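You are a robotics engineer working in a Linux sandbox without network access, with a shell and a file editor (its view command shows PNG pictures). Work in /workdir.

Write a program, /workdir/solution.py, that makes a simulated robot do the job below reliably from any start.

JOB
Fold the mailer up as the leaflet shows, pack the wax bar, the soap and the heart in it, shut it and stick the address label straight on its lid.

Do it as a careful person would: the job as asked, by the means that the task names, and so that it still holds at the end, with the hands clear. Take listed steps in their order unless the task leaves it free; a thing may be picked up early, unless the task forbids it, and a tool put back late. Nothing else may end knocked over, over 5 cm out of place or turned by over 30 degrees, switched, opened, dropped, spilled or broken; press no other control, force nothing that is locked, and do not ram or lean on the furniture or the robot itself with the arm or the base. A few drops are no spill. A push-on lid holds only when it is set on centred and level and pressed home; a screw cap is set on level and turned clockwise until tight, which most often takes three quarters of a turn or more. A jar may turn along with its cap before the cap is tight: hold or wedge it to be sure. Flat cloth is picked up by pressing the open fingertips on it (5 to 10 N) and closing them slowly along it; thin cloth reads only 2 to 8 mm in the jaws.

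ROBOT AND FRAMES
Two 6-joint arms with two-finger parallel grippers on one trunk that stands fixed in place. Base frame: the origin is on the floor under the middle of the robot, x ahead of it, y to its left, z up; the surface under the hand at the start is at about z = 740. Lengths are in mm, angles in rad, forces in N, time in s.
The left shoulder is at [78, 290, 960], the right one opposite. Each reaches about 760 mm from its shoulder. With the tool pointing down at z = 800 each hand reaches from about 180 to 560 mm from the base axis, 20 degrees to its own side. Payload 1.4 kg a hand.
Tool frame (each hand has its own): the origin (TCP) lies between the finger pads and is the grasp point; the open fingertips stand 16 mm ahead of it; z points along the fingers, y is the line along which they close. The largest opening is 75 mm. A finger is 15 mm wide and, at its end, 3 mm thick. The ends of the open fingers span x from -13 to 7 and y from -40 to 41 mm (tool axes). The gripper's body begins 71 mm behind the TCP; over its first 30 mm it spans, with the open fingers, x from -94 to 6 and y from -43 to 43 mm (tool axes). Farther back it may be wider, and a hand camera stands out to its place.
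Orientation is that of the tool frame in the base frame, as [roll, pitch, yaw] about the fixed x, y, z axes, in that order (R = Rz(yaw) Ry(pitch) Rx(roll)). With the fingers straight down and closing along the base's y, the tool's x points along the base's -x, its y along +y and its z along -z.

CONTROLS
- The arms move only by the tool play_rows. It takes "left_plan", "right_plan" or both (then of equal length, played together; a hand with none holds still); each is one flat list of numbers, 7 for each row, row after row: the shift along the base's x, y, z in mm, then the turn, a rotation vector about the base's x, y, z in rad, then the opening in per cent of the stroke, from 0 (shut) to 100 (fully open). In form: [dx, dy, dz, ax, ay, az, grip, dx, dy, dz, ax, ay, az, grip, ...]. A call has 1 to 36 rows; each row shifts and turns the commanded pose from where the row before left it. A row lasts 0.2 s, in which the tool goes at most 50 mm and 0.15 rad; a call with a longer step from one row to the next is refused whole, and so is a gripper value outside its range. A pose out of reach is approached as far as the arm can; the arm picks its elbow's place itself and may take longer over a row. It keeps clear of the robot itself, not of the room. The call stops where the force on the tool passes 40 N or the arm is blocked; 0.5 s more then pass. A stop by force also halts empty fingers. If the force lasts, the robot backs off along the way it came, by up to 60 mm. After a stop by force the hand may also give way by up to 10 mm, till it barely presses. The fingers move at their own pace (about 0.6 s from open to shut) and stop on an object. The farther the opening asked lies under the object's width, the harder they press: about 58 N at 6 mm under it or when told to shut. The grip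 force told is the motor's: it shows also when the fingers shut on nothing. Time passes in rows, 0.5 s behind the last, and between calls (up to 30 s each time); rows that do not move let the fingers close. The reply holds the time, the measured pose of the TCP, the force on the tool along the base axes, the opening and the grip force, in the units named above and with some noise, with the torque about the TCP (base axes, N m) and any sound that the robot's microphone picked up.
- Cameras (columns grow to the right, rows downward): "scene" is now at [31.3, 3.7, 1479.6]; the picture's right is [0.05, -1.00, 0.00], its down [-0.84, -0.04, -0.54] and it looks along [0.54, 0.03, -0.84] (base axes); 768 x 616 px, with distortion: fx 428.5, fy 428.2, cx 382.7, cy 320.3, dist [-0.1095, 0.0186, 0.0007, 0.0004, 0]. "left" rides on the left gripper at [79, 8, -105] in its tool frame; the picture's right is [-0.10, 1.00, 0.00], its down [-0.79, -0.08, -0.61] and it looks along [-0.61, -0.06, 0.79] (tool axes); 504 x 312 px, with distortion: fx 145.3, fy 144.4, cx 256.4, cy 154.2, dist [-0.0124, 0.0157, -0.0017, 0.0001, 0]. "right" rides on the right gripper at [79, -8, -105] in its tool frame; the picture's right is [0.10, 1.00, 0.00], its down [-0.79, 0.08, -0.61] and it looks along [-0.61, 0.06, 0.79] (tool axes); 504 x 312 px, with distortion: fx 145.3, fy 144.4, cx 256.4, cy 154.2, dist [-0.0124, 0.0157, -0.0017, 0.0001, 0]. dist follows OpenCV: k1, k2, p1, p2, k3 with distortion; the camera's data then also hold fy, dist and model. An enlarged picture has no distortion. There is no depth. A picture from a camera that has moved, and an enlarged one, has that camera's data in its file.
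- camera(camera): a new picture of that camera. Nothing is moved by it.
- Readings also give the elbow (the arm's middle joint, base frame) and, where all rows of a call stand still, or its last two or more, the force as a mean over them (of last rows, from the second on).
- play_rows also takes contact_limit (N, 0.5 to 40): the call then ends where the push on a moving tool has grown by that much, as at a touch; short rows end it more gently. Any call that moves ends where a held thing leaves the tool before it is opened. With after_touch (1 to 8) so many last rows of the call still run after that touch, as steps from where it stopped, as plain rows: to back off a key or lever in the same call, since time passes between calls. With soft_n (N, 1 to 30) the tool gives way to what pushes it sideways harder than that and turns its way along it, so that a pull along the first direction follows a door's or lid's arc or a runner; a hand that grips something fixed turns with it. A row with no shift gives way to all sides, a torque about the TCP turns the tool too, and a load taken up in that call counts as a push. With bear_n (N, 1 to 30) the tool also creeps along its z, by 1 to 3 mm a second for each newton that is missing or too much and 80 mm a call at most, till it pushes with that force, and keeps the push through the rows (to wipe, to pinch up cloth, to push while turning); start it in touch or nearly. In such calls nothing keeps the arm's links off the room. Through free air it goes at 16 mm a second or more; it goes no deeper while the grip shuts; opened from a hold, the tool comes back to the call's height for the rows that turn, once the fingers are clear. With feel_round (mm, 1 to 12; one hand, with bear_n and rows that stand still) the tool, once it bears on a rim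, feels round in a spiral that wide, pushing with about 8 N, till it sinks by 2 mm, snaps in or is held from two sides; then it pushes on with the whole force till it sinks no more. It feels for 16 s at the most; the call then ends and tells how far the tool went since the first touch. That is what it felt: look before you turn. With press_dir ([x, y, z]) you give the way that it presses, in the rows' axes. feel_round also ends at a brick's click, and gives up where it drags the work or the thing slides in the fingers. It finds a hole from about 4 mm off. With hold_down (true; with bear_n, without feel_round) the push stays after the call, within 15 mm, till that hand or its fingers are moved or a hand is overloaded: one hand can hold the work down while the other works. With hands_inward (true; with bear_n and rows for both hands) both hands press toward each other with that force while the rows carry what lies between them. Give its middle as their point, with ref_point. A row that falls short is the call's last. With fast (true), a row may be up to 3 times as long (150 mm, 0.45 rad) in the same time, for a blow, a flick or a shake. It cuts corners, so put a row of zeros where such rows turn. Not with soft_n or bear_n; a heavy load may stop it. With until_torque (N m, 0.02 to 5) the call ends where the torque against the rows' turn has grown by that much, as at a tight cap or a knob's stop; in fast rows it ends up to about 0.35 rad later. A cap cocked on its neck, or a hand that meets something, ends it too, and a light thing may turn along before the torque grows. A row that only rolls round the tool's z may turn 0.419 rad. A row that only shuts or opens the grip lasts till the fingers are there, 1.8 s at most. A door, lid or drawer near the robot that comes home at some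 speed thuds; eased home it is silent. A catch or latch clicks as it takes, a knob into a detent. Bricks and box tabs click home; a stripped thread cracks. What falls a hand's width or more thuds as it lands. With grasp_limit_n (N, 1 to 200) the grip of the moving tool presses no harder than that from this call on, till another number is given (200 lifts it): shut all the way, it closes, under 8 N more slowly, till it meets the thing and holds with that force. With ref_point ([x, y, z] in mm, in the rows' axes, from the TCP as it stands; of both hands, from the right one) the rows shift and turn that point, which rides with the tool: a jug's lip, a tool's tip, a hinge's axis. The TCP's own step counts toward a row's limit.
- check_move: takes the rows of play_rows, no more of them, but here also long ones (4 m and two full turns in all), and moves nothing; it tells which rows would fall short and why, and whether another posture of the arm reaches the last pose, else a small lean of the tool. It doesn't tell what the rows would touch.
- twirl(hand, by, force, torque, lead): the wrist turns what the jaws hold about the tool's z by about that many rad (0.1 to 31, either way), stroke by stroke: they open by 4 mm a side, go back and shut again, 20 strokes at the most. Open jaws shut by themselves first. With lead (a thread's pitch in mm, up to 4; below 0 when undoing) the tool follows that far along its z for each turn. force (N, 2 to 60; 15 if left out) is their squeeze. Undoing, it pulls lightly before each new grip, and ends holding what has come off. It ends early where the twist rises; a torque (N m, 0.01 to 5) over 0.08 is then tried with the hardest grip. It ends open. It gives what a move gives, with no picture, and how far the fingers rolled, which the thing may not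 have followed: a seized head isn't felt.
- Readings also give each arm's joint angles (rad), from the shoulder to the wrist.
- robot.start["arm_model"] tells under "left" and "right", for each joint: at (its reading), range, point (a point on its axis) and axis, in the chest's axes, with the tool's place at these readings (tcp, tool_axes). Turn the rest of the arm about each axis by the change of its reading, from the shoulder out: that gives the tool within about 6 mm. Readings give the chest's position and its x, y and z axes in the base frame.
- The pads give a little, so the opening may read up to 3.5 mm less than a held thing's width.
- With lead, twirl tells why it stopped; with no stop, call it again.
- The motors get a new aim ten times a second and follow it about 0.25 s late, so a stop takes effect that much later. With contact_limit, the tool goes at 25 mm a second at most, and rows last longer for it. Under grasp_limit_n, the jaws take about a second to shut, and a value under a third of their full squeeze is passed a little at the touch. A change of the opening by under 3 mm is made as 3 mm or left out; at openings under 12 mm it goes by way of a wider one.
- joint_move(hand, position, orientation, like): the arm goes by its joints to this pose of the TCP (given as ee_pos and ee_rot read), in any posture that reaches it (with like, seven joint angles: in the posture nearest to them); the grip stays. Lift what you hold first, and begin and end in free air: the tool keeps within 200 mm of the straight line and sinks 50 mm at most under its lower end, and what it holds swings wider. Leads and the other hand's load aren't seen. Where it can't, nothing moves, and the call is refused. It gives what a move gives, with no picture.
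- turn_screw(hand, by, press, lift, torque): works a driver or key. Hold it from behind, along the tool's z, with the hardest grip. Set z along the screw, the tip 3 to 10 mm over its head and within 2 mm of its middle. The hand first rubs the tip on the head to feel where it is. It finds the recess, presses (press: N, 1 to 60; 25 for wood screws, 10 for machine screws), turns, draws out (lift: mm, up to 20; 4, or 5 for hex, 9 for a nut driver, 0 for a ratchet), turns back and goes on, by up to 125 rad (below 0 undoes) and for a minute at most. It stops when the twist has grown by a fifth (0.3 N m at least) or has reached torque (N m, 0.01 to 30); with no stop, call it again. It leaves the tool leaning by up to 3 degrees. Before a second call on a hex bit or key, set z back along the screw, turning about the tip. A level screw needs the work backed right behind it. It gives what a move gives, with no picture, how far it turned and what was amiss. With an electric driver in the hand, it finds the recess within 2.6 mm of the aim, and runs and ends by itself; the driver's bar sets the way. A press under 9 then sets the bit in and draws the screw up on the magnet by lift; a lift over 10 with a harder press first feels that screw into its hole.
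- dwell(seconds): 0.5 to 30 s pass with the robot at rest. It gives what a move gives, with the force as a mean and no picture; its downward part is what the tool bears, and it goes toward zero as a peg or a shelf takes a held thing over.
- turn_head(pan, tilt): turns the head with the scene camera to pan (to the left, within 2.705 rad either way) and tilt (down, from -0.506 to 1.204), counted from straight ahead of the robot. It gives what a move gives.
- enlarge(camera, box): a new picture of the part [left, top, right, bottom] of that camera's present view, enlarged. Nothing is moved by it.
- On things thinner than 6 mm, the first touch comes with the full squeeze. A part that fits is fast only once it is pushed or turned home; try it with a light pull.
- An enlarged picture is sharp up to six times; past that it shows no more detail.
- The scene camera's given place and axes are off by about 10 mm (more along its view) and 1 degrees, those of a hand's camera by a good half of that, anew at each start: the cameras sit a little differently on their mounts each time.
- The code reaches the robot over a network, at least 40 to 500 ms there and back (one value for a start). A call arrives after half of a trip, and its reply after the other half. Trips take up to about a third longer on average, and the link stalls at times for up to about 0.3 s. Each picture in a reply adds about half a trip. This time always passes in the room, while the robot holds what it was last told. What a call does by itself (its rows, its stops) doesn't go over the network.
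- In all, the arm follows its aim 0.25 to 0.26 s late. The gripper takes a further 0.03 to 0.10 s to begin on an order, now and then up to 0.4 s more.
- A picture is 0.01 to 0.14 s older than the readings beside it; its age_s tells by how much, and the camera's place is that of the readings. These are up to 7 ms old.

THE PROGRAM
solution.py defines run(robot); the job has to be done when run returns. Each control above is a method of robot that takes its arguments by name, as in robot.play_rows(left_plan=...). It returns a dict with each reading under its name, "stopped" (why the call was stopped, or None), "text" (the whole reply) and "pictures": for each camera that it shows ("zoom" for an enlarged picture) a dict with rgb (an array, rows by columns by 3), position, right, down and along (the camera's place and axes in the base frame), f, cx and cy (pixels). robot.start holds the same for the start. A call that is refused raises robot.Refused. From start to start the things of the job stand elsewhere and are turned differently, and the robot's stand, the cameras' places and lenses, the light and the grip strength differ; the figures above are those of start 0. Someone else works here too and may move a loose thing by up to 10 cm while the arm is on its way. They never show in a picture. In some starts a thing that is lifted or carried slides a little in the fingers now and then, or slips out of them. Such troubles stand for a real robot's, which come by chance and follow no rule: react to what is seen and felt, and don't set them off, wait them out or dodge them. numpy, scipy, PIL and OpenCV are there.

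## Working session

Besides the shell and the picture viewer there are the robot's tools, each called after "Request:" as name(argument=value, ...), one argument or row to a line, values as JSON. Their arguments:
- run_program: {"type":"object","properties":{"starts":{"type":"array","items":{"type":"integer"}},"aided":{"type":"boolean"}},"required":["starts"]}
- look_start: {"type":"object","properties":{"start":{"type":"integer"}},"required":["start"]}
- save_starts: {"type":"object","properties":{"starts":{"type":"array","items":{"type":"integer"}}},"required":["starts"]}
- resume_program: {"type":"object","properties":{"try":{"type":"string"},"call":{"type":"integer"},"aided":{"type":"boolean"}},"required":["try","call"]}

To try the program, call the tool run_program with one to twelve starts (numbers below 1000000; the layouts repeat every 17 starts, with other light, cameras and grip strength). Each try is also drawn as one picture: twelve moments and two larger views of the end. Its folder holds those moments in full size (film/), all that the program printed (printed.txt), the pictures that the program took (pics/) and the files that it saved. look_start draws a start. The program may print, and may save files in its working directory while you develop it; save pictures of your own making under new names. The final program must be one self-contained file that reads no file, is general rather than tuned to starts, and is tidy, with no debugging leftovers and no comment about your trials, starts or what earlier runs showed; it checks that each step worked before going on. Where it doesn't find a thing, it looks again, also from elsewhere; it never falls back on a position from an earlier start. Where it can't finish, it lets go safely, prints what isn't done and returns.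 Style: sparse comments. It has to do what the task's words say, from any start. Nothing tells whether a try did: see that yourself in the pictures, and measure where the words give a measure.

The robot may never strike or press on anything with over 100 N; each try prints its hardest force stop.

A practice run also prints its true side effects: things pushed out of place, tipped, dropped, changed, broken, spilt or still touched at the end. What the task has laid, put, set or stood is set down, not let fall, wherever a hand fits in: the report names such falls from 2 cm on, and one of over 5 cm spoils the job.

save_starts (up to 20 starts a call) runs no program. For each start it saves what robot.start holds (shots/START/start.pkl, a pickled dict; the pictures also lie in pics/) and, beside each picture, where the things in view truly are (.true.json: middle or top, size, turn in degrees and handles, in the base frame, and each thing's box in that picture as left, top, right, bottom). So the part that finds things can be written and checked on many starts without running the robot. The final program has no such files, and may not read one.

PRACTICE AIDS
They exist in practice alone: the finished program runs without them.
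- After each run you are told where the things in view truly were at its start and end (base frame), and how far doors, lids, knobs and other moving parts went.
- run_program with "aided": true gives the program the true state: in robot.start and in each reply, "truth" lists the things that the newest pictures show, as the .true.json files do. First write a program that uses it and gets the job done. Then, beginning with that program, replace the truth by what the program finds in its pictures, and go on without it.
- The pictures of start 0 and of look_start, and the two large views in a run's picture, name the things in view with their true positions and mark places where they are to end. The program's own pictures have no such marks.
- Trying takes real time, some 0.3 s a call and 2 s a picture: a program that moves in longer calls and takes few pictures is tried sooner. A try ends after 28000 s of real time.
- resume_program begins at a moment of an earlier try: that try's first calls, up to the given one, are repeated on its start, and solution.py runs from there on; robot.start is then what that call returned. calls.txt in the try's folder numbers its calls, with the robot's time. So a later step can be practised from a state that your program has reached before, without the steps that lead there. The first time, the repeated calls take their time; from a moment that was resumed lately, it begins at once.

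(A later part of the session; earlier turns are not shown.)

```bash
cd /workdir
python3 - <<'E'
import re,collections
L=[l.split() for l in open('runs/068_start4/calls.txt') if re.match(r'\d+ ',l)]
T=collections.Counter();N=collections.Counter();last=135
for l in L:
    if int(l[0])<=76: last=float(l[1]); continue
    T[l[3]]+=float(l[1])-last;N[l[3]]+=1;last=float(l[1])
print({k:(N[k],round(v)) for k,v in T.items()})
print(' '.join(f"{l[0]}{l[3][0]}:{float(l[1])-float(p[1]):.1f}" for p,l in zip(L,L[1:]) if 135<=int(l[0])<=262))
E
cat src/slide.py src/calib.py
```

```text
{'joint_move': (2, 2), 'enlarge': (78, 14), 'camera': (2, 1), 'play_rows': (238, 569), 'dwell': (8, 34)}
135e:0.2 136p:8.4 137p:1.7 138p:2.9 139p:1.0 140p:3.5 141p:1.3 142e:0.2 143p:7.1 144p:2.1 145p:1.1 146p:1.0 147p:1.1 148p:1.2 149p:1.1 150p:1.1 151p:1.1 152p:1.1 153p:1.0 154p:1.2 155p:1.3 156d:4.6 157e:0.3 158p:2.8 159e:0.2 160p:4.9 161p:2.1 162p:1.3 163p:1.1 164p:1.0 165p:1.1 166p:1.1 167p:2.3 168p:2.2 169p:1.1 170p:1.1 171p:1.1 172p:1.0 173p:1.1 174d:4.7 175e:0.1 176p:2.8 177e:0.3 178p:5.7 179e:0.2 180p:3.4 181p:5.6 182e:0.2 183p:7.8 184p:1.7 185p:2.7 186p:1.1 187p:2.7 188p:1.2 189e:0.3 190p:6.2 191p:2.2 192p:1.0 193p:1.2 194p:1.1 195p:1.2 196p:1.0 197p:1.2 198p:1.1 199p:1.0 200p:1.1 201p:1.1 202p:1.0 203d:4.7 204e:0.2 205p:2.8 206e:0.1 207p:6.4 208p:2.1 209p:1.0 210p:1.1 211p:1.1 212p:1.1 213p:1.1 214p:2.3 215p:2.3 216p:1.0 217p:1.2 218p:1.1 219p:1.1 220p:1.0 221d:4.7 222e:0.2 223p:2.7 224e:0.2 225p:5.3 226e:0.1 227p:3.3 228p:6.3 229e:0.1 230p:7.4 231p:1.7 232p:2.9 233p:0.9 234p:1.8 235p:1.3 236e:0.1 237p:2.1 238p:2.5 239p:1.9 240e:0.1 241p:2.2 242e:0.2 243p:1.5 244p:2.0 245p:1.8 246p:1.9 247p:1.5 248p:1.4 249p:1.1 250p:1.1 251p:1.0 252p:1.1 253p:1.1 254p:1.1 255d:2.8 256e:0.1 257p:4.0 258e:0.2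 259p:2.4 260p:2.5 261p:1.4 262e:0.2


def finger_pose(hand, p):
    """A hand that points down at p, leaning toward its own shoulder as far as its reach asks for."""
    out = vec(p[0] - 60, p[1] - 300 * SIDE[hand], 0)
    lean = np.clip((np.linalg.norm(out) - 380) / 4.5, 0, 40) * DEG
    z = unit(unit(out) * math.tan(lean) - Z - SIDE[hand] * 0.2 * Y)
    return pose(p, frame(z, unit(Y + 0.3 * SIDE[hand] * X)))


def find_table_edge(view):
    """How far ahead the table begins, where the work is done."""
    xs, ys = np.meshgrid(np.arange(100, 640, 2.0), np.arange(-400, 501, 10.0))
    uv = view.project(np.stack([xs, ys, 0 * xs + TABLE], -1))
    rgb, wood = view.sample(view.rgb, uv), view.sample(view.wood, uv) > 0.5
    r, g, _ = np.median(rgb[wood & (xs > 340)], 0)
    top = wood & (rgb[..., 1] > 0.68 * g) & (rgb[..., 1] > (g / r - 0.07) * rgb[..., 0])
    step = ndimage.correlate1d(top.astype(float), np.repeat([-1.0, 1.0], 10), axis=1)

    def fit(line):
        columns = np.round((line[0] + line[1] * ys[:, 0] - 100) / 2).astype(int)
        return step[np.arange(len(ys)), columns.clip(0)].sum()

    x, slope = max(((x, k) for x in range(130, 380, 3) for k in np.arange(-0.2, 0.21, 0.02)), key=fit)
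    return x + 120 * abs(slope)


def between(a, b, s, pivot=(0, 48, 0)):
    """Part of the way from place a to place b, turning about the blank's middle."""
    return blend(a @ pose(pivot), b @ pose(pivot), s) @ inv(pose(pivot))


FOLLOW = 0.7


def off_card(points):
    return np.min([p.beyond(points) for p in PANELS.values()], 0)


def choose_fingers(rig, mailer, goal, edge):
    """Two points on the flat blank by which the hands can take it to the goal, though they slip on it."""
    grid = np.mgrid[-210:211:15, -105:286:15].reshape(2, -1).T
    grid = np.column_stack([grid, np.full(len(grid), CARD)])
    shares = np.linspace(0, 1, 5)
    tracks = np.stack([apply(between(mailer.place, goal, s / FOLLOW), grid) for s in shares], 1)
    slips = np.stack([apply(inv(between(mailer.place, goal, s)), tracks[:, k]) for k, s in enumerate(shares)], 1)
    on_card = np.max([off_card(slips + d) for d in 10 * vec(X, Y, -X, -Y)], (0, 2)) < 2
    usable = {}
    for h in HANDS:
        reach = np.linalg.norm(tracks[..., :2] - (60, 300 * SIDE[h]), axis=-1)
        ok = (tracks[..., 0] > max(edge + 25, 270)) & (reach > 250) & (reach < 560) & (tracks[..., 1] > -215)
        usable[h] = np.flatnonzero(ok.all(1) & on_card), np.maximum(reach.max(1) - 430, 0)
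    (i, far_i), (j, far_j) = usable[L], usable[R]
    across = (tracks[i][:, None, :, 1] - tracks[j][:, :, 1]).min(-1)
    span = np.linalg.norm(grid[i][:, None] - grid[j], axis=-1)
    off = np.linalg.norm((grid[i][:, None] + grid[j]) / 2 - (0, 48, CARD), axis=-1)
    cost = np.abs(span - 320) + 0.5 * off + 0.7 * (far_i[i][:, None] + far_j[j]) + np.maximum(160 - across, 0)
    cost[(across < 100) | (span < 220)] = np.inf
    for k in np.argsort(cost, None)[:12]:
        a, b = np.unravel_index(k, cost.shape)
        if np.isfinite(cost[a, b]):
            shapes = [[Shape(rig.arm[h], finger_pose(h, p)) for p in tracks[n]] for h, n in ((L, i[a]), (R, j[b]))]
            if all(min(l.room, r.room) > 0.08 and l.apart(r) > 20 and min(l.off_trunk(), r.off_trunk()) > 10 for l, r in zip(*shapes)):
                return {L: grid[i[a]], R: grid[j[b]]}
    return None


def stroke(rig, mailer, goal, points, press=4.0):
    """Presses on two points of the blank and slides it toward the goal."""
    def ways(s, up=0.0, down=0.0, drag=0.0):
        out = {}
        for h, p in points.items():
            here, ahead = (apply(between(mailer.place, goal, k / FOLLOW), p) for k in (s, s + 0.01))
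            out[h] = Way(finger_pose(h, here + up * Z), 0, -down * Z + drag * unit(ahead - here + 1e-6))
        return out

    def paths(steps):
        return {h: [w[h] for w in steps] for h in HANDS}

    rig.travel(paths([ways(0, 90), ways(0, 30)]))
    rig.move(paths([ways(0, 8), ways(0), ways(0, down=press)] + [ways(s, 0, press, 0.5 * press) for s in np.linspace(0, 1, 7)]), 16)
    show(rig,'stroke')
    let_up(rig, HANDS, 90)


def let_up(rig, hands, height):
    """Takes the push off where the hands have got to, and lifts them."""
    for h in hands:
        rig.way[h] = Way(rig.at(h), rig.way[h].gap, rig.force(h))
    rig.move({h: [rig.at(h), shifted(rig.at(h), 10 * Z), shifted(rig.at(h), height * Z)] for h in hands})


def slide_flat(rig, mailer, goal, edge):
    """Slides the flat blank clear of the things round it, turns it there and brings it to the goal."""
    middle = vec(edge + 205, 20, TABLE)
    for _ in range(16):
        turning = abs(wrap(yaw_of(goal) - yaw_of(mailer.place)))
        if turning < 4 and np.linalg.norm(goal[:3, 3] - mailer.place[:3, 3]) < 12:
            return mailer
        aim = goal
        if turning > 25:
            centred = np.linalg.norm(apply(mailer.place, (0, 48, 0)) - middle) < 35
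            aim = pose(middle, (goal if centred else mailer.place)[:3, :3]) @ pose((0, -48, 0))
        for share in 0.8 ** np.arange(10):
            there = between(mailer.place, aim, share)
            points = choose_fingers(rig, mailer, there, edge)
            if points:
                break
        else:
            raise GiveUp("the blank lies where the hands can't slide it")
        log('plan',brief(mailer),'->',brief(Mailer(there)),points[L][:2],points[R][:2])
        stroke(rig, mailer, there, points)
        mailer = see_flat(rig)
    raise GiveUp("the blank doesn't follow the hands")


def shapes_now(rig):
    return [Shape(rig.arm[h], rig.at(h), rig.width(h)) for h in HANDS]


def see_flat(rig):
    place, share = find_flat_blank([rig.scene_view()], OUTLINE)
    view = rig.close_up(apply(place, (0, 50, 0)), 330)
    return fit_mailer([(view, arm_mask(view, shapes_now(rig)))], Mailer(place), [], (20, 12, 6, 3, 2))[0]


def fingertip_ray(view):
    """Direction to the end of the shut fingers in an enlarged picture of their own camera."""
    grey = view.rgb.astype(np.float32)
    dark = (np.abs(view.tint) < 0.12 * grey.mean(2) + 5) & (grey.max(2) < 110) & ~view.wood
    labels, _ = ndimage.label(ndimage.binary_opening(dark, np.ones((7, 7))))
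    rows = np.bincount(labels[-3][labels[-3] > 0], minlength=2)
    ys, xs = np.nonzero(labels == rows.argmax())
    if not rows.any() or ys.min() < 5:
        return None
    top = ys < ys.min() + 25
    if not 15 < np.ptp(xs[top]) < 60:
        return None
    return (vec(xs[top].mean(), ys.min()) - view.c) / view.f


def survey_poses(hand, middle):
    s, out = SIDE[hand], []
    for dx, dy, z, lean_x, lean_y, spin in ((-20, 40, 190, 0, 25, 0), (-90, 110, 130, 40, 0, 30), (-110, 40, 120, 10, 10, -70),
                                            (40, 110, 120, 30, 15, -110), (90, 0, 120, -20, 35, -40), (-20, -90, 120, 15, 20, 10),
                                            (-100, -30, 110, 0, 0, 50), (0, 90, 110, 25, 30, 60), (10, 20, 100, 0, 25, -10)):
        r = turn(X, -lean_x * s) @ turn(Y, -lean_y) @ turn(Z, spin * s) @ DOWN
        out.append(pose(middle + vec(dx, dy * s, z), r))
    return out


def calibrate_arm(rig, hand, blank):
    """Fits the arm's true kinematics to what its camera sees of the flat blank. Tells whether they fit."""
    arm, errors = rig.arm[hand], None
    arm.shots = []
    middle = apply(blank, (0, 50, 0))
    middle[:2] = np.clip(middle[:2], (390, -60), (470, 60))
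    for t in survey_poses(hand, middle):
        if arm.joints(t)[1] < 0.03:
            continue
        rig.travel({hand: Way(t, 0)})
        view, q = rig.hand_view(hand), rig.joints(hand)
        if not arm.shots:
            view.pose = blank @ inv(find_flat_blank([view], OUTLINE)[0]) @ view.pose
        found = locate_camera(view, blank, OUTLINE, (25, 18, 12, 8, 5, 3, 2)[2 * (len(arm.shots) > 2):])
        if found is None or len(found[0]) < 70 or found[3] > 0.22:
            continue
        arm.shots.append((q, arm.load(q), view.pose, len(found[0])))
        if arm.tip_ray is None:
            arm.tip_ray = fingertip_ray(rig.hand_view(hand, [216, 120, 300, 172]))
        errors = arm.fit()
        rig.way[hand] = Way(arm.tip(rig.aim[hand]), 0)
    rig.travel({hand: [shifted(rig.way[hand].t, (0, 0, 80)), PARK[hand]]})
    log('calibrated', hand, errors, arm.tip_ray is not None)
    return len(arm.shots) > 3 and np.median(errors) < 5
```

```bash
cd /workdir; ls; cat dev/order.txt; wc -l src/*.py dev/dev.py
```

```text
__pycache__
dev
pics
runs
shots
solution.py
src
start0
src/kin.py
src/vis0.py
src/blank.py
src/rig.py
src/model.py
src/track.py
src/calib.py
src/slide.py
src/bench.py
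src/fold.py
src/shut.py
src/goods.py
src/label.py
src/main.py
  136 src/bench.py
   10 src/blank.py
   51 src/calib.py
  195 src/fold.py
  195 src/goods.py
  102 src/kin.py
  127 src/label.py
  151 src/main.py
  140 src/model.py
  247 src/rig.py
   65 src/shut.py
  124 src/slide.py
  145 src/track.py
  161 src/vis0.py
  113 dev/dev.py
 1962 total
```

```bash
cd /workdir; cat src/main.py; cat src/fold.py
```

```text
def survey(rig):
    """Finds the table and the blank, and fits the cameras and the arms to it."""
    rig.travel({h: Way(PARK[h], 0) for h in HANDS})
    edge = find_table_edge(rig.look_at(vec(450, 0, TABLE)))
    for _ in range(3):
        blank = find_flat_blank([rig.scene_view()], OUTLINE)[0]
        view = rig.close_up(apply(blank, (0, 60, 0)), 340)
        if locate_camera(view, blank, OUTLINE, (30, 20, 12, 8, 5, 3, 3)) is None:
            continue
        rig.scene_fix = inv(view.given) @ view.pose
        if all(calibrate_arm(rig, h, blank) for h in HANDS) and lies_at(see_flat(rig), blank, 3):
            break
    else:
        raise GiveUp("the flat mailer is not to be made out")
    shift = -np.append(np.mean([arm.x[6:8] for arm in rig.arm.values()], 0), 0)
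    for hand, arm in rig.arm.items():
        arm.x[6:9] += shift
        rig.way[hand] = Way(shifted(rig.way[hand].t, shift), 0)
    rig.scene.pose = shifted(rig.scene.pose, shift)
    rig.scene_fix = inv(rig.scene.given) @ rig.scene.pose
    log('survey', edge, shift, brief(Mailer(blank)))
    return Bench(rig, Mailer(shifted(blank, shift)), edge + shift[0])


def lies_at(mailer, place, within):
    return np.linalg.norm(mailer.place[:3, 3] - place[:3, 3]) < within and abs(wrap(yaw_of(mailer.place) - yaw_of(place))) < within / 2


def back_wall(b):
    most = 149
    for _ in range(6):
        if b.mailer.angle["back"] < 10:
            b.mailer = slide_flat(b.rig, see_flat(b.rig), level(max(390, b.edge + 140), -10, 0), b.edge)
        raise_back(b, most)
        b.park()
        back = b.look(("back", 0, 100), ("left back ear", -40, 4), ("right back ear", -40, 4))["back"]
        if back > 84.5:
            return
        if back > 68:
            most = min(most + 1.5 * (87 - back), 165)
    raise GiveUp("the back wall doesn't stay up")


def front_wall(b):
    for _ in range(3):
        raise_front(b)
        if b.mailer.angle["front"] > 68:
            return
    raise GiveUp("the front wall doesn't stay up")


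def hold_at(b, place, x, press=8):
    hold_front(b, x)
    move_to(b, place, press)


def move_to(b, place, press=8):
    b.carry(b.holder, place)
    b.rig.move({b.holder: Way(force=-press * Z)})


def release(b):
    b.leave(b.holder, 30, 40, gap=36)
    b.park(b.holder)


def ears(b):
    for hand, place in ((R, level(400, 45, -90)), (L, level(385, 0, -90))):
        b.turn_to(hand)
        hold_at(b, place, -58)
        b.look(("front", 70, 100), ("back", 55, 95))
        fold_ears(b)
        release(b)
        b.look(("front", 70, 100), ("back", 55, 95))


def side_wall(b, hand, raised_at, rolled_at):
    b.turn_to(hand)
    hold_at(b, raised_at, -20)
    b.look(("front", 70, 100), ("back", 55, 100))
    raise_side(b)
    b.park(hand)
    move_to(b, rolled_at, 10)
    b.mailer = b.mailer.bent({b.name("top"): 26, b.name("inner"): 29})
    b.look(("outer", 20, 90), ("back", 55, 100))
    for _ in range(3):
        b.rig.sounds = ""
        if b.mailer.angle["back"] < 84.5:
            stand_back(b)
        roll_side(b)
        b.park(hand)
        b.mailer = b.mailer.bent({b.name("front ear"): 90, b.name("back ear"): 90})
        if b.look(("outer+top+inner", 40, 90), ("back", 55, 100))[b.name("outer")] > 80:
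            release(b)
            b.look(("front", 70, 100))
            seat_side(b)
            b.park(hand)
            b.look(("outer+top+inner", 40, 90), ("front", 70, 100), ("back", 55, 100))
            if "click" in b.rig.sounds:
                return
            hold_at(b, rolled_at, -20, 10)
    raise GiveUp(f"the {hand} wall doesn't lock")


def left_wall(b):
    side_wall(b, L, level(400, 0, -90), level(400, 0, -90))


def right_wall(b):
    side_wall(b, R, level(400, 150, -90), level(400, 60, -90))


def lid_flaps(b):
    b.turn_to(R)
    hold_at(b, level(435, 95, -90), -45, 10)
    b.look(("lid", -10, 10))
    fold_tuck(b)
    b.park(R)
    move_to(b, level(390, 50, -90), 10)
    b.look(("lid", -10, 30))
    fold_wing(b)
    b.park(R)
    b.look(("lid", -20, 30), ("wing", 40, 120))
    release(b)
    b.turn_to(L)
    hold_at(b, level(380, -45, -90), -45, 10)
    b.look(("lid", -20, 30))
    fold_wing(b)
    b.park(L)
    b.carry(R, level(395, 45, -60))
    release(b)
    b.look(("lid", -20, 30), ("wing", 40, 120), ("right wing", 40, 120))


def shut(b):
    b.turn_to(L)
    b.mailer.angle["tuck"] = 40
    shut_lid(b)
    b.park()
    b.look()


def label(b):
    stick_label(b, take_label(b))


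STEPS = (("moving the goods aside", clear_goods), ("the back wall", back_wall), ("the front wall", front_wall), ("the ears", ears),
         ("the left wall", left_wall), ("the right wall", right_wall), ("the lid's flaps", lid_flaps), ("packing", pack),
         ("shutting the lid", shut), ("the label", label))


GRIP = 15


def raise_back(b, most):
    """Rolls a finger under the end of the tuck, lifts the lid on it and pushes the back wall over."""
    rig = b.rig

    def roll(p, lean, force=(0, 0, 0), lean_x=0):
        return b.way(p, (lean_x, lean, 180), force, off=(0, -2, 0))

    def lifted(angle, lean, y=293, push=3, lean_x=0):
        p = b.on("tuck", (-30, y, 0), {"back": angle, "lid": angle, "tuck": angle / 4})[0]
        inward = unit(vec(-30, 59, 0) - p)
        return roll(p, lean, push * inward + 0.1 * angle * np.cross(inward, X), lean_x)

    def at(angle, force=0.0):
        return b.push("back", {"back": angle}, (-30, 104, -1.5), (0, max(135 - angle, 5), 180), force)

    b.press(R, (-25, -42, 2), (-1, -53, 179), 15)
    if b.mailer.angle["back"] < 25:
        b.go(L, roll((-30, 303, 45), -20))
        rig.move({L: [roll((-30, 302, 15), -20), roll((-30, 301, 0), -20), roll((-30, 301, 0), -20, (0, 0, -2))]}, 8)
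        rig.move({L: [roll((-30, 294, 0), lean, force) for lean, force in ((-20, (0, -1, -2)), (-20, (0, -4, -2)), (-20, (0, -3, -0.5)), (-5, (0, -3, -0.5)))]
                     + [lifted(0.5, 5), lifted(1.5, 20), lifted(2.5, 56), lifted(4, 62, 275, 1)]}, 4)
        rig.move({L: [lifted(8, 62, 275, 0, -20), b.way((-30, 255, 80), (-33, 65, 183))]}, 8); Q(b, 'under', (0, 90, 10), [L])
        if b.look(("back", 0, 40), ("lid", 0, 30), ("tuck", 0, 20))["back"] < 6:
            b.leave(L)
            return b.leave(R)
        rig.move({L: [b.way((-30, y, z), lean) for y, z, lean in ((226, 91, (-32, 72, 185)), (181, 87, (-28, 72, 185)), (135, 87, (-24, 71, 180)),
                                                                  (102, 80, (-15, 57, 180)), (73, 68, (-10, 45, 180)))]}, 10)
    else:
        b.go(L, Way(backed(at(b.mailer.angle["back"] - 20).t, 50), 0))
    rig.move({R: Way(force=-20 * Z)})
    rig.move({L: [at(a, 2) for a in (85, 100, 112, 125)] + [at(138, 8), at(most, 12)]}, 12)
    rig.heard(rig.robot.dwell(seconds=4)); Q(b, 'over', (0, 50, 40), [L])
    rig.move({L: [at(a) for a in (140, 130, 115, 100, 85)] + [b.way((-30, 120, 50), (-10, 55, 180)), b.way((-30, 200, 120), (-10, 45, 180))]}, 14)
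    b.mailer = b.mailer.bent({"back": 85, "lid": 0, "tuck": 0, "left back ear": -15, "right back ear": -15})
    b.leave(R)


def raise_front(b):
    rig, a = b.rig, b.mailer.angle
    grab = b.push("tuck", {}, (-30, 275, CARD / 2), (-25, 90 - a["back"] - a["lid"] - a["tuck"], 180), gap=50)
    b.go(L, Way(backed(grab.t, 50), 50))
    rig.move({L: grab}, 15)
    rig.grip(L, 0, grasp_limit_n=GRIP)
    level_again = b.carry(L, level(425, 45, -25), about(PANELS["back"].crease, -24))
    low = (0, -54, 180)
    b.go(R, b.way((-35, -140, 40), low))
    rig.move({R: [b.way((-35, -135, 7), low), b.way((-35, -102, 5), low)]}, 12)
    rig.move({L: level_again}, 10)
    b.leave(L, 50, 10, gap=40)
    b.press(L, (-30, 16, 2), (-22, 3, 180), 22, 16)
    b.look(("front", 5, 35), ("back", 65, 95))
    over_front(b)


def over_front(b):
    rig = b.rig

    def at(angle, force=0):
        return b.push("front", {"front": angle}, (-35, -103, -1.5), (0, -np.interp(angle, (30, 70, 90, 110, 130), (56, 36, 28, 36, 50)), 180), force)

    rig.move({R: [at(20, 4), at(45, 5)]}, 8)
    b.fold(R, [at(a, np.interp(a, (65, 100, 130, 140), (5.5, 3.3, 3.3, 8))) for a in range(50, 141, 10)]); S(b, 'over')
    rig.move({R: [at(a) for a in (130, 110, 90, 65)] + [b.way((-35, -140, 75), (0, -45, 180))]}, 14)
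    b.leave(L)
    b.park()
    b.look(("front", 0, 120), ("back", 55, 95))


def hold_front(b, x=-58, lean=-40):
    """Pinches the front wall with the hand that doesn't work on this side, and stands the wall up."""
    rig, hand, angle = b.rig, b.holder, b.mailer.angle["front"]
    grab = b.push("front", {}, (x, -96, CARD / 2), (lean, 0, 180), gap=36)
    grab.t = pose(grab.t[:3, 3], about(b.mailer.crease("front"), angle - 90)[:3, :3] @ grab.t[:3, :3])
    b.go(hand, Way(backed(grab.t, 25, 35), 36))
    rig.move({hand: grab}, 12)
    rig.grip(hand, 0, grasp_limit_n=GRIP)
    if rig.width(hand) < 1:
        raise GiveUp("the front wall is not in the fingers")
    if angle < 86:
        rig.move({hand: about(b.mailer.crease("front"), 87 - angle) @ grab.t})
        b.mailer.angle["front"] = 87


def fold_ears(b):
    rig, hand = b.rig, b.worker
    ears = {"front ear": ((137, -92, -2), {0: (35, -18, -6), 40: (41, -22, -12), 80: (52, -7, -11), 120: (46, 5, -10), 160: (36, 10, -10)}),
            "back ear": ((140, 85, -2), {0: (55, 10, -70), 30: (55, 5, -70), 60: (60, -6, -68), 75: (57, -16, -45), 90: (54, -12, -15),
                                         120: (43, -20, -10), 160: (39, -25, -18)})}
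    for ear, (p, leans) in ears.items():
        def at(angle, force=0.0):
            return b.push(ear, {ear: angle}, p, curve(angle, leans), force)

        now = b.mailer.angle[b.name(ear)]
        before = at(now - 20)
        b.go(hand, Way(backed(before.t, 45, 15), 0))
        rig.move({hand: [before, at(now, 1)]}, 12)
        b.fold(hand, [at(a, curve(a, {75: 2.0, 100: 1.2})) for a in (*range(0, 151, 15), 160) if a > now + 5]); S(b, ear)
        rig.move({hand: [at(a) for a in (150, 125, 100)] + [shifted(backed(at(85).t, 20), 50 * Z)]}, 14); S(b, 'rest')
        b.mailer.angle[b.name(ear)] = 98
    b.park(hand)
    b.look(("back", 60, 95), ("front ear", 0, 140), ("back ear", 0, 140))


def side_way(b, outer, over, force=0.0):
    """The inner finger on the side flap, with the outer wall at one angle and the inner wall turned on from it by another."""
    total = outer + over
    gap = curve(total, {70: 0, 110: 60, 180: 60, 225: 44, 250: 28})
    lean = curve(total, {30: 50, 70: 40, 100: 30, 180: 20, 225: 10, 250: 3})
    top = min(0.7 * over, 90)
    return b.push("inner", {"outer": outer, "top": top, "inner": over - top}, (208, -35, -1.5), (lean, curve(total, {60: 0, 120: -10}), -90), force,
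                  gap=gap, off=(0, gap / 2, 0))


def raise_side(b):
    """Raises the outer side wall and breaks the creases at its top."""
    rig, hand = b.rig, b.worker
    held = rig.way[b.holder].t
    rig.move({b.holder: shifted(pose(held[:3, 3], turn(b.mailer.place[:3, 1], -6 * b.side) @ held[:3, :3]), 22 * Z)}, 10)
    low = (49, 0, -90)
    b.go(hand, b.way((255, -38, 40), low))
    rig.move({hand: [b.way((246, -38, 8), low), b.way((212, -38, 7), low)]}, 12); Q(b, 'under')
    rig.move({b.holder: [held, Way(force=-12 * Z)]}, 8); Q(b, 'down')
    b.fold(hand, [side_way(b, a, 10, 1.5) for a in range(10, 91, 16)] + [side_way(b, 90, a, 3) for a in range(25, 101, 15)], 2)
    Q(b, 'up')
    back = [side_way(b, *a) for a in ((90, 80), (80, 55), (60, 35), (35, 25))]
    rig.move({hand: back + [shifted(back[-1].t, 60 * Z)]}, 14); Q(b, 'rest')


def stand_back(b):
    """Pushes the back wall upright by the lid's wing; only then do its ears fit under the side wall's top."""
    rig, hand, back = b.rig, b.worker, b.mailer.angle["back"]

    def at(angle, force=0.0):
        return b.push("wing", {"back": angle}, (120, 184, -1), (55, -12, 0), force, gap=60, off=(0, -30, 0))

    b.go(hand, Way(backed(at(back - 6).t, 45), 60))
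    rig.move({hand: [at(back - 6), at(back, 0.5), at(91, 1.2), at(91, 1.2)]}, 5); Q(b, 'stand', (0, 60, 60))
    rig.move({hand: [at(80), backed(at(80).t, 45)]}, 8)


def roll_side(b):
    """Holds the outer wall shut with one finger, rolls the inner wall over with the other and draws its tabs into the slots."""
    rig, hand = b.rig, b.worker

    def cup(over, outer=90, force=(-2, 0, -3)):
        top = min(0.65 * over, 90)
        angles = {"outer": outer, "top": top, "inner": over - top}
        inner = b.on("inner", (207, -35, 0), angles)[0]
        outer = b.on("outer", (98.25 + curve(over, {50: 54, 90: 42, 135: 28, 160: 22}), -35, 0), angles)[0]
        dx, _, dz = outer - inner
        return b.way((inner + outer) / 2, (math.degrees(math.atan2(-dz, dx)), -12, -90), force, math.hypot(dx, dz))

    def astride(gap, z, lean=0, force=(-0.5, 0, 0)):
        return b.way((98.5 + (62 - z) * max(-lean, 0) * DEG - max(gap, 9) / 2, -35, z), (lean, -12, -90), force, gap)

    first = cup(60, 85, (0, 0, 0))
    before = pose(apply(about(b.mailer.crease(b.name("outer")), b.mailer.angle[b.name("outer")] - 95), first.t[:3, 3]), first.t[:3, :3])
    b.go(hand, Way(backed(before, 25, 30), 70))
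    rig.move({hand: [before, first, cup(65, 90, (-2, 0, -1))]}, 10, grasp_limit_n=25); Q(b, 'cup')
    b.fold(hand, [cup(over) for over in range(80, 129, 16)], 0); Q(b, 'over')
    rig.move({hand: [astride(44, 26, 12), astride(40, 13), astride(40, 13, -11), astride(31, 13, -11)]}, 5); Q(b, 'low')
    for _ in range(3):
        rig.move({hand: [astride(22, 13, -9), astride(12, 13.5, -5), astride(0, 14, -1), astride(0, 14, 2), astride(0, 14, 2)] + [astride(0, 14)] * 3}, 2); Q(b, 'shut')
        if rig.width(hand) < 11:
            break
    wall = apply(inv(b.mailer.place), rig.tip(hand))[0] * b.side

    def along(z, gap, force=0):
        return b.way((wall, -35, z), (0, -12, -90), (0, 0, -force), gap)

    rig.move({hand: [Way(gap=15)] * 2 + [along(18, 15)]}, 8); Q(b, 'open')
    rig.grip(hand, 0, grasp_limit_n=4); Q(b, 'light')
    rig.move({hand: [along(4, 0, 20), along(4, 0, 20), along(5, 0)]}, 3); Q(b, 'down')
    rig.move({hand: [along(5, 20), along(8, 40), along(40, 60), b.way((110, -35, 125), (15, -12, -90), gap=70)]}, 12, grasp_limit_n=GRIP); Q(b, 'off')


def seat_side(b):
    """Presses on the side wall's top till the tabs click."""
    rig, hand = b.rig, b.worker

    def at(z, force=0):
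        return b.way((95, -22, z), (-2, -18, 0), (0, 0, -force))

    b.go(hand, at(90))
    rig.move({hand: at(74)}, 8)
    rig.settle(hand, at(74).t[:3, 3])
    rig.move({hand: [Way(shifted(rig.way[hand].t, -9 * Z), force=-f * Z) for f in (0, 5)]}, 6); Q(b, 'on')
    for force in (12, 19, 26):
        rig.move({hand: Way(force=-force * Z)}); Q(b, 'f%d' % force)
    b.leave(hand); Q(b, 'off')
```

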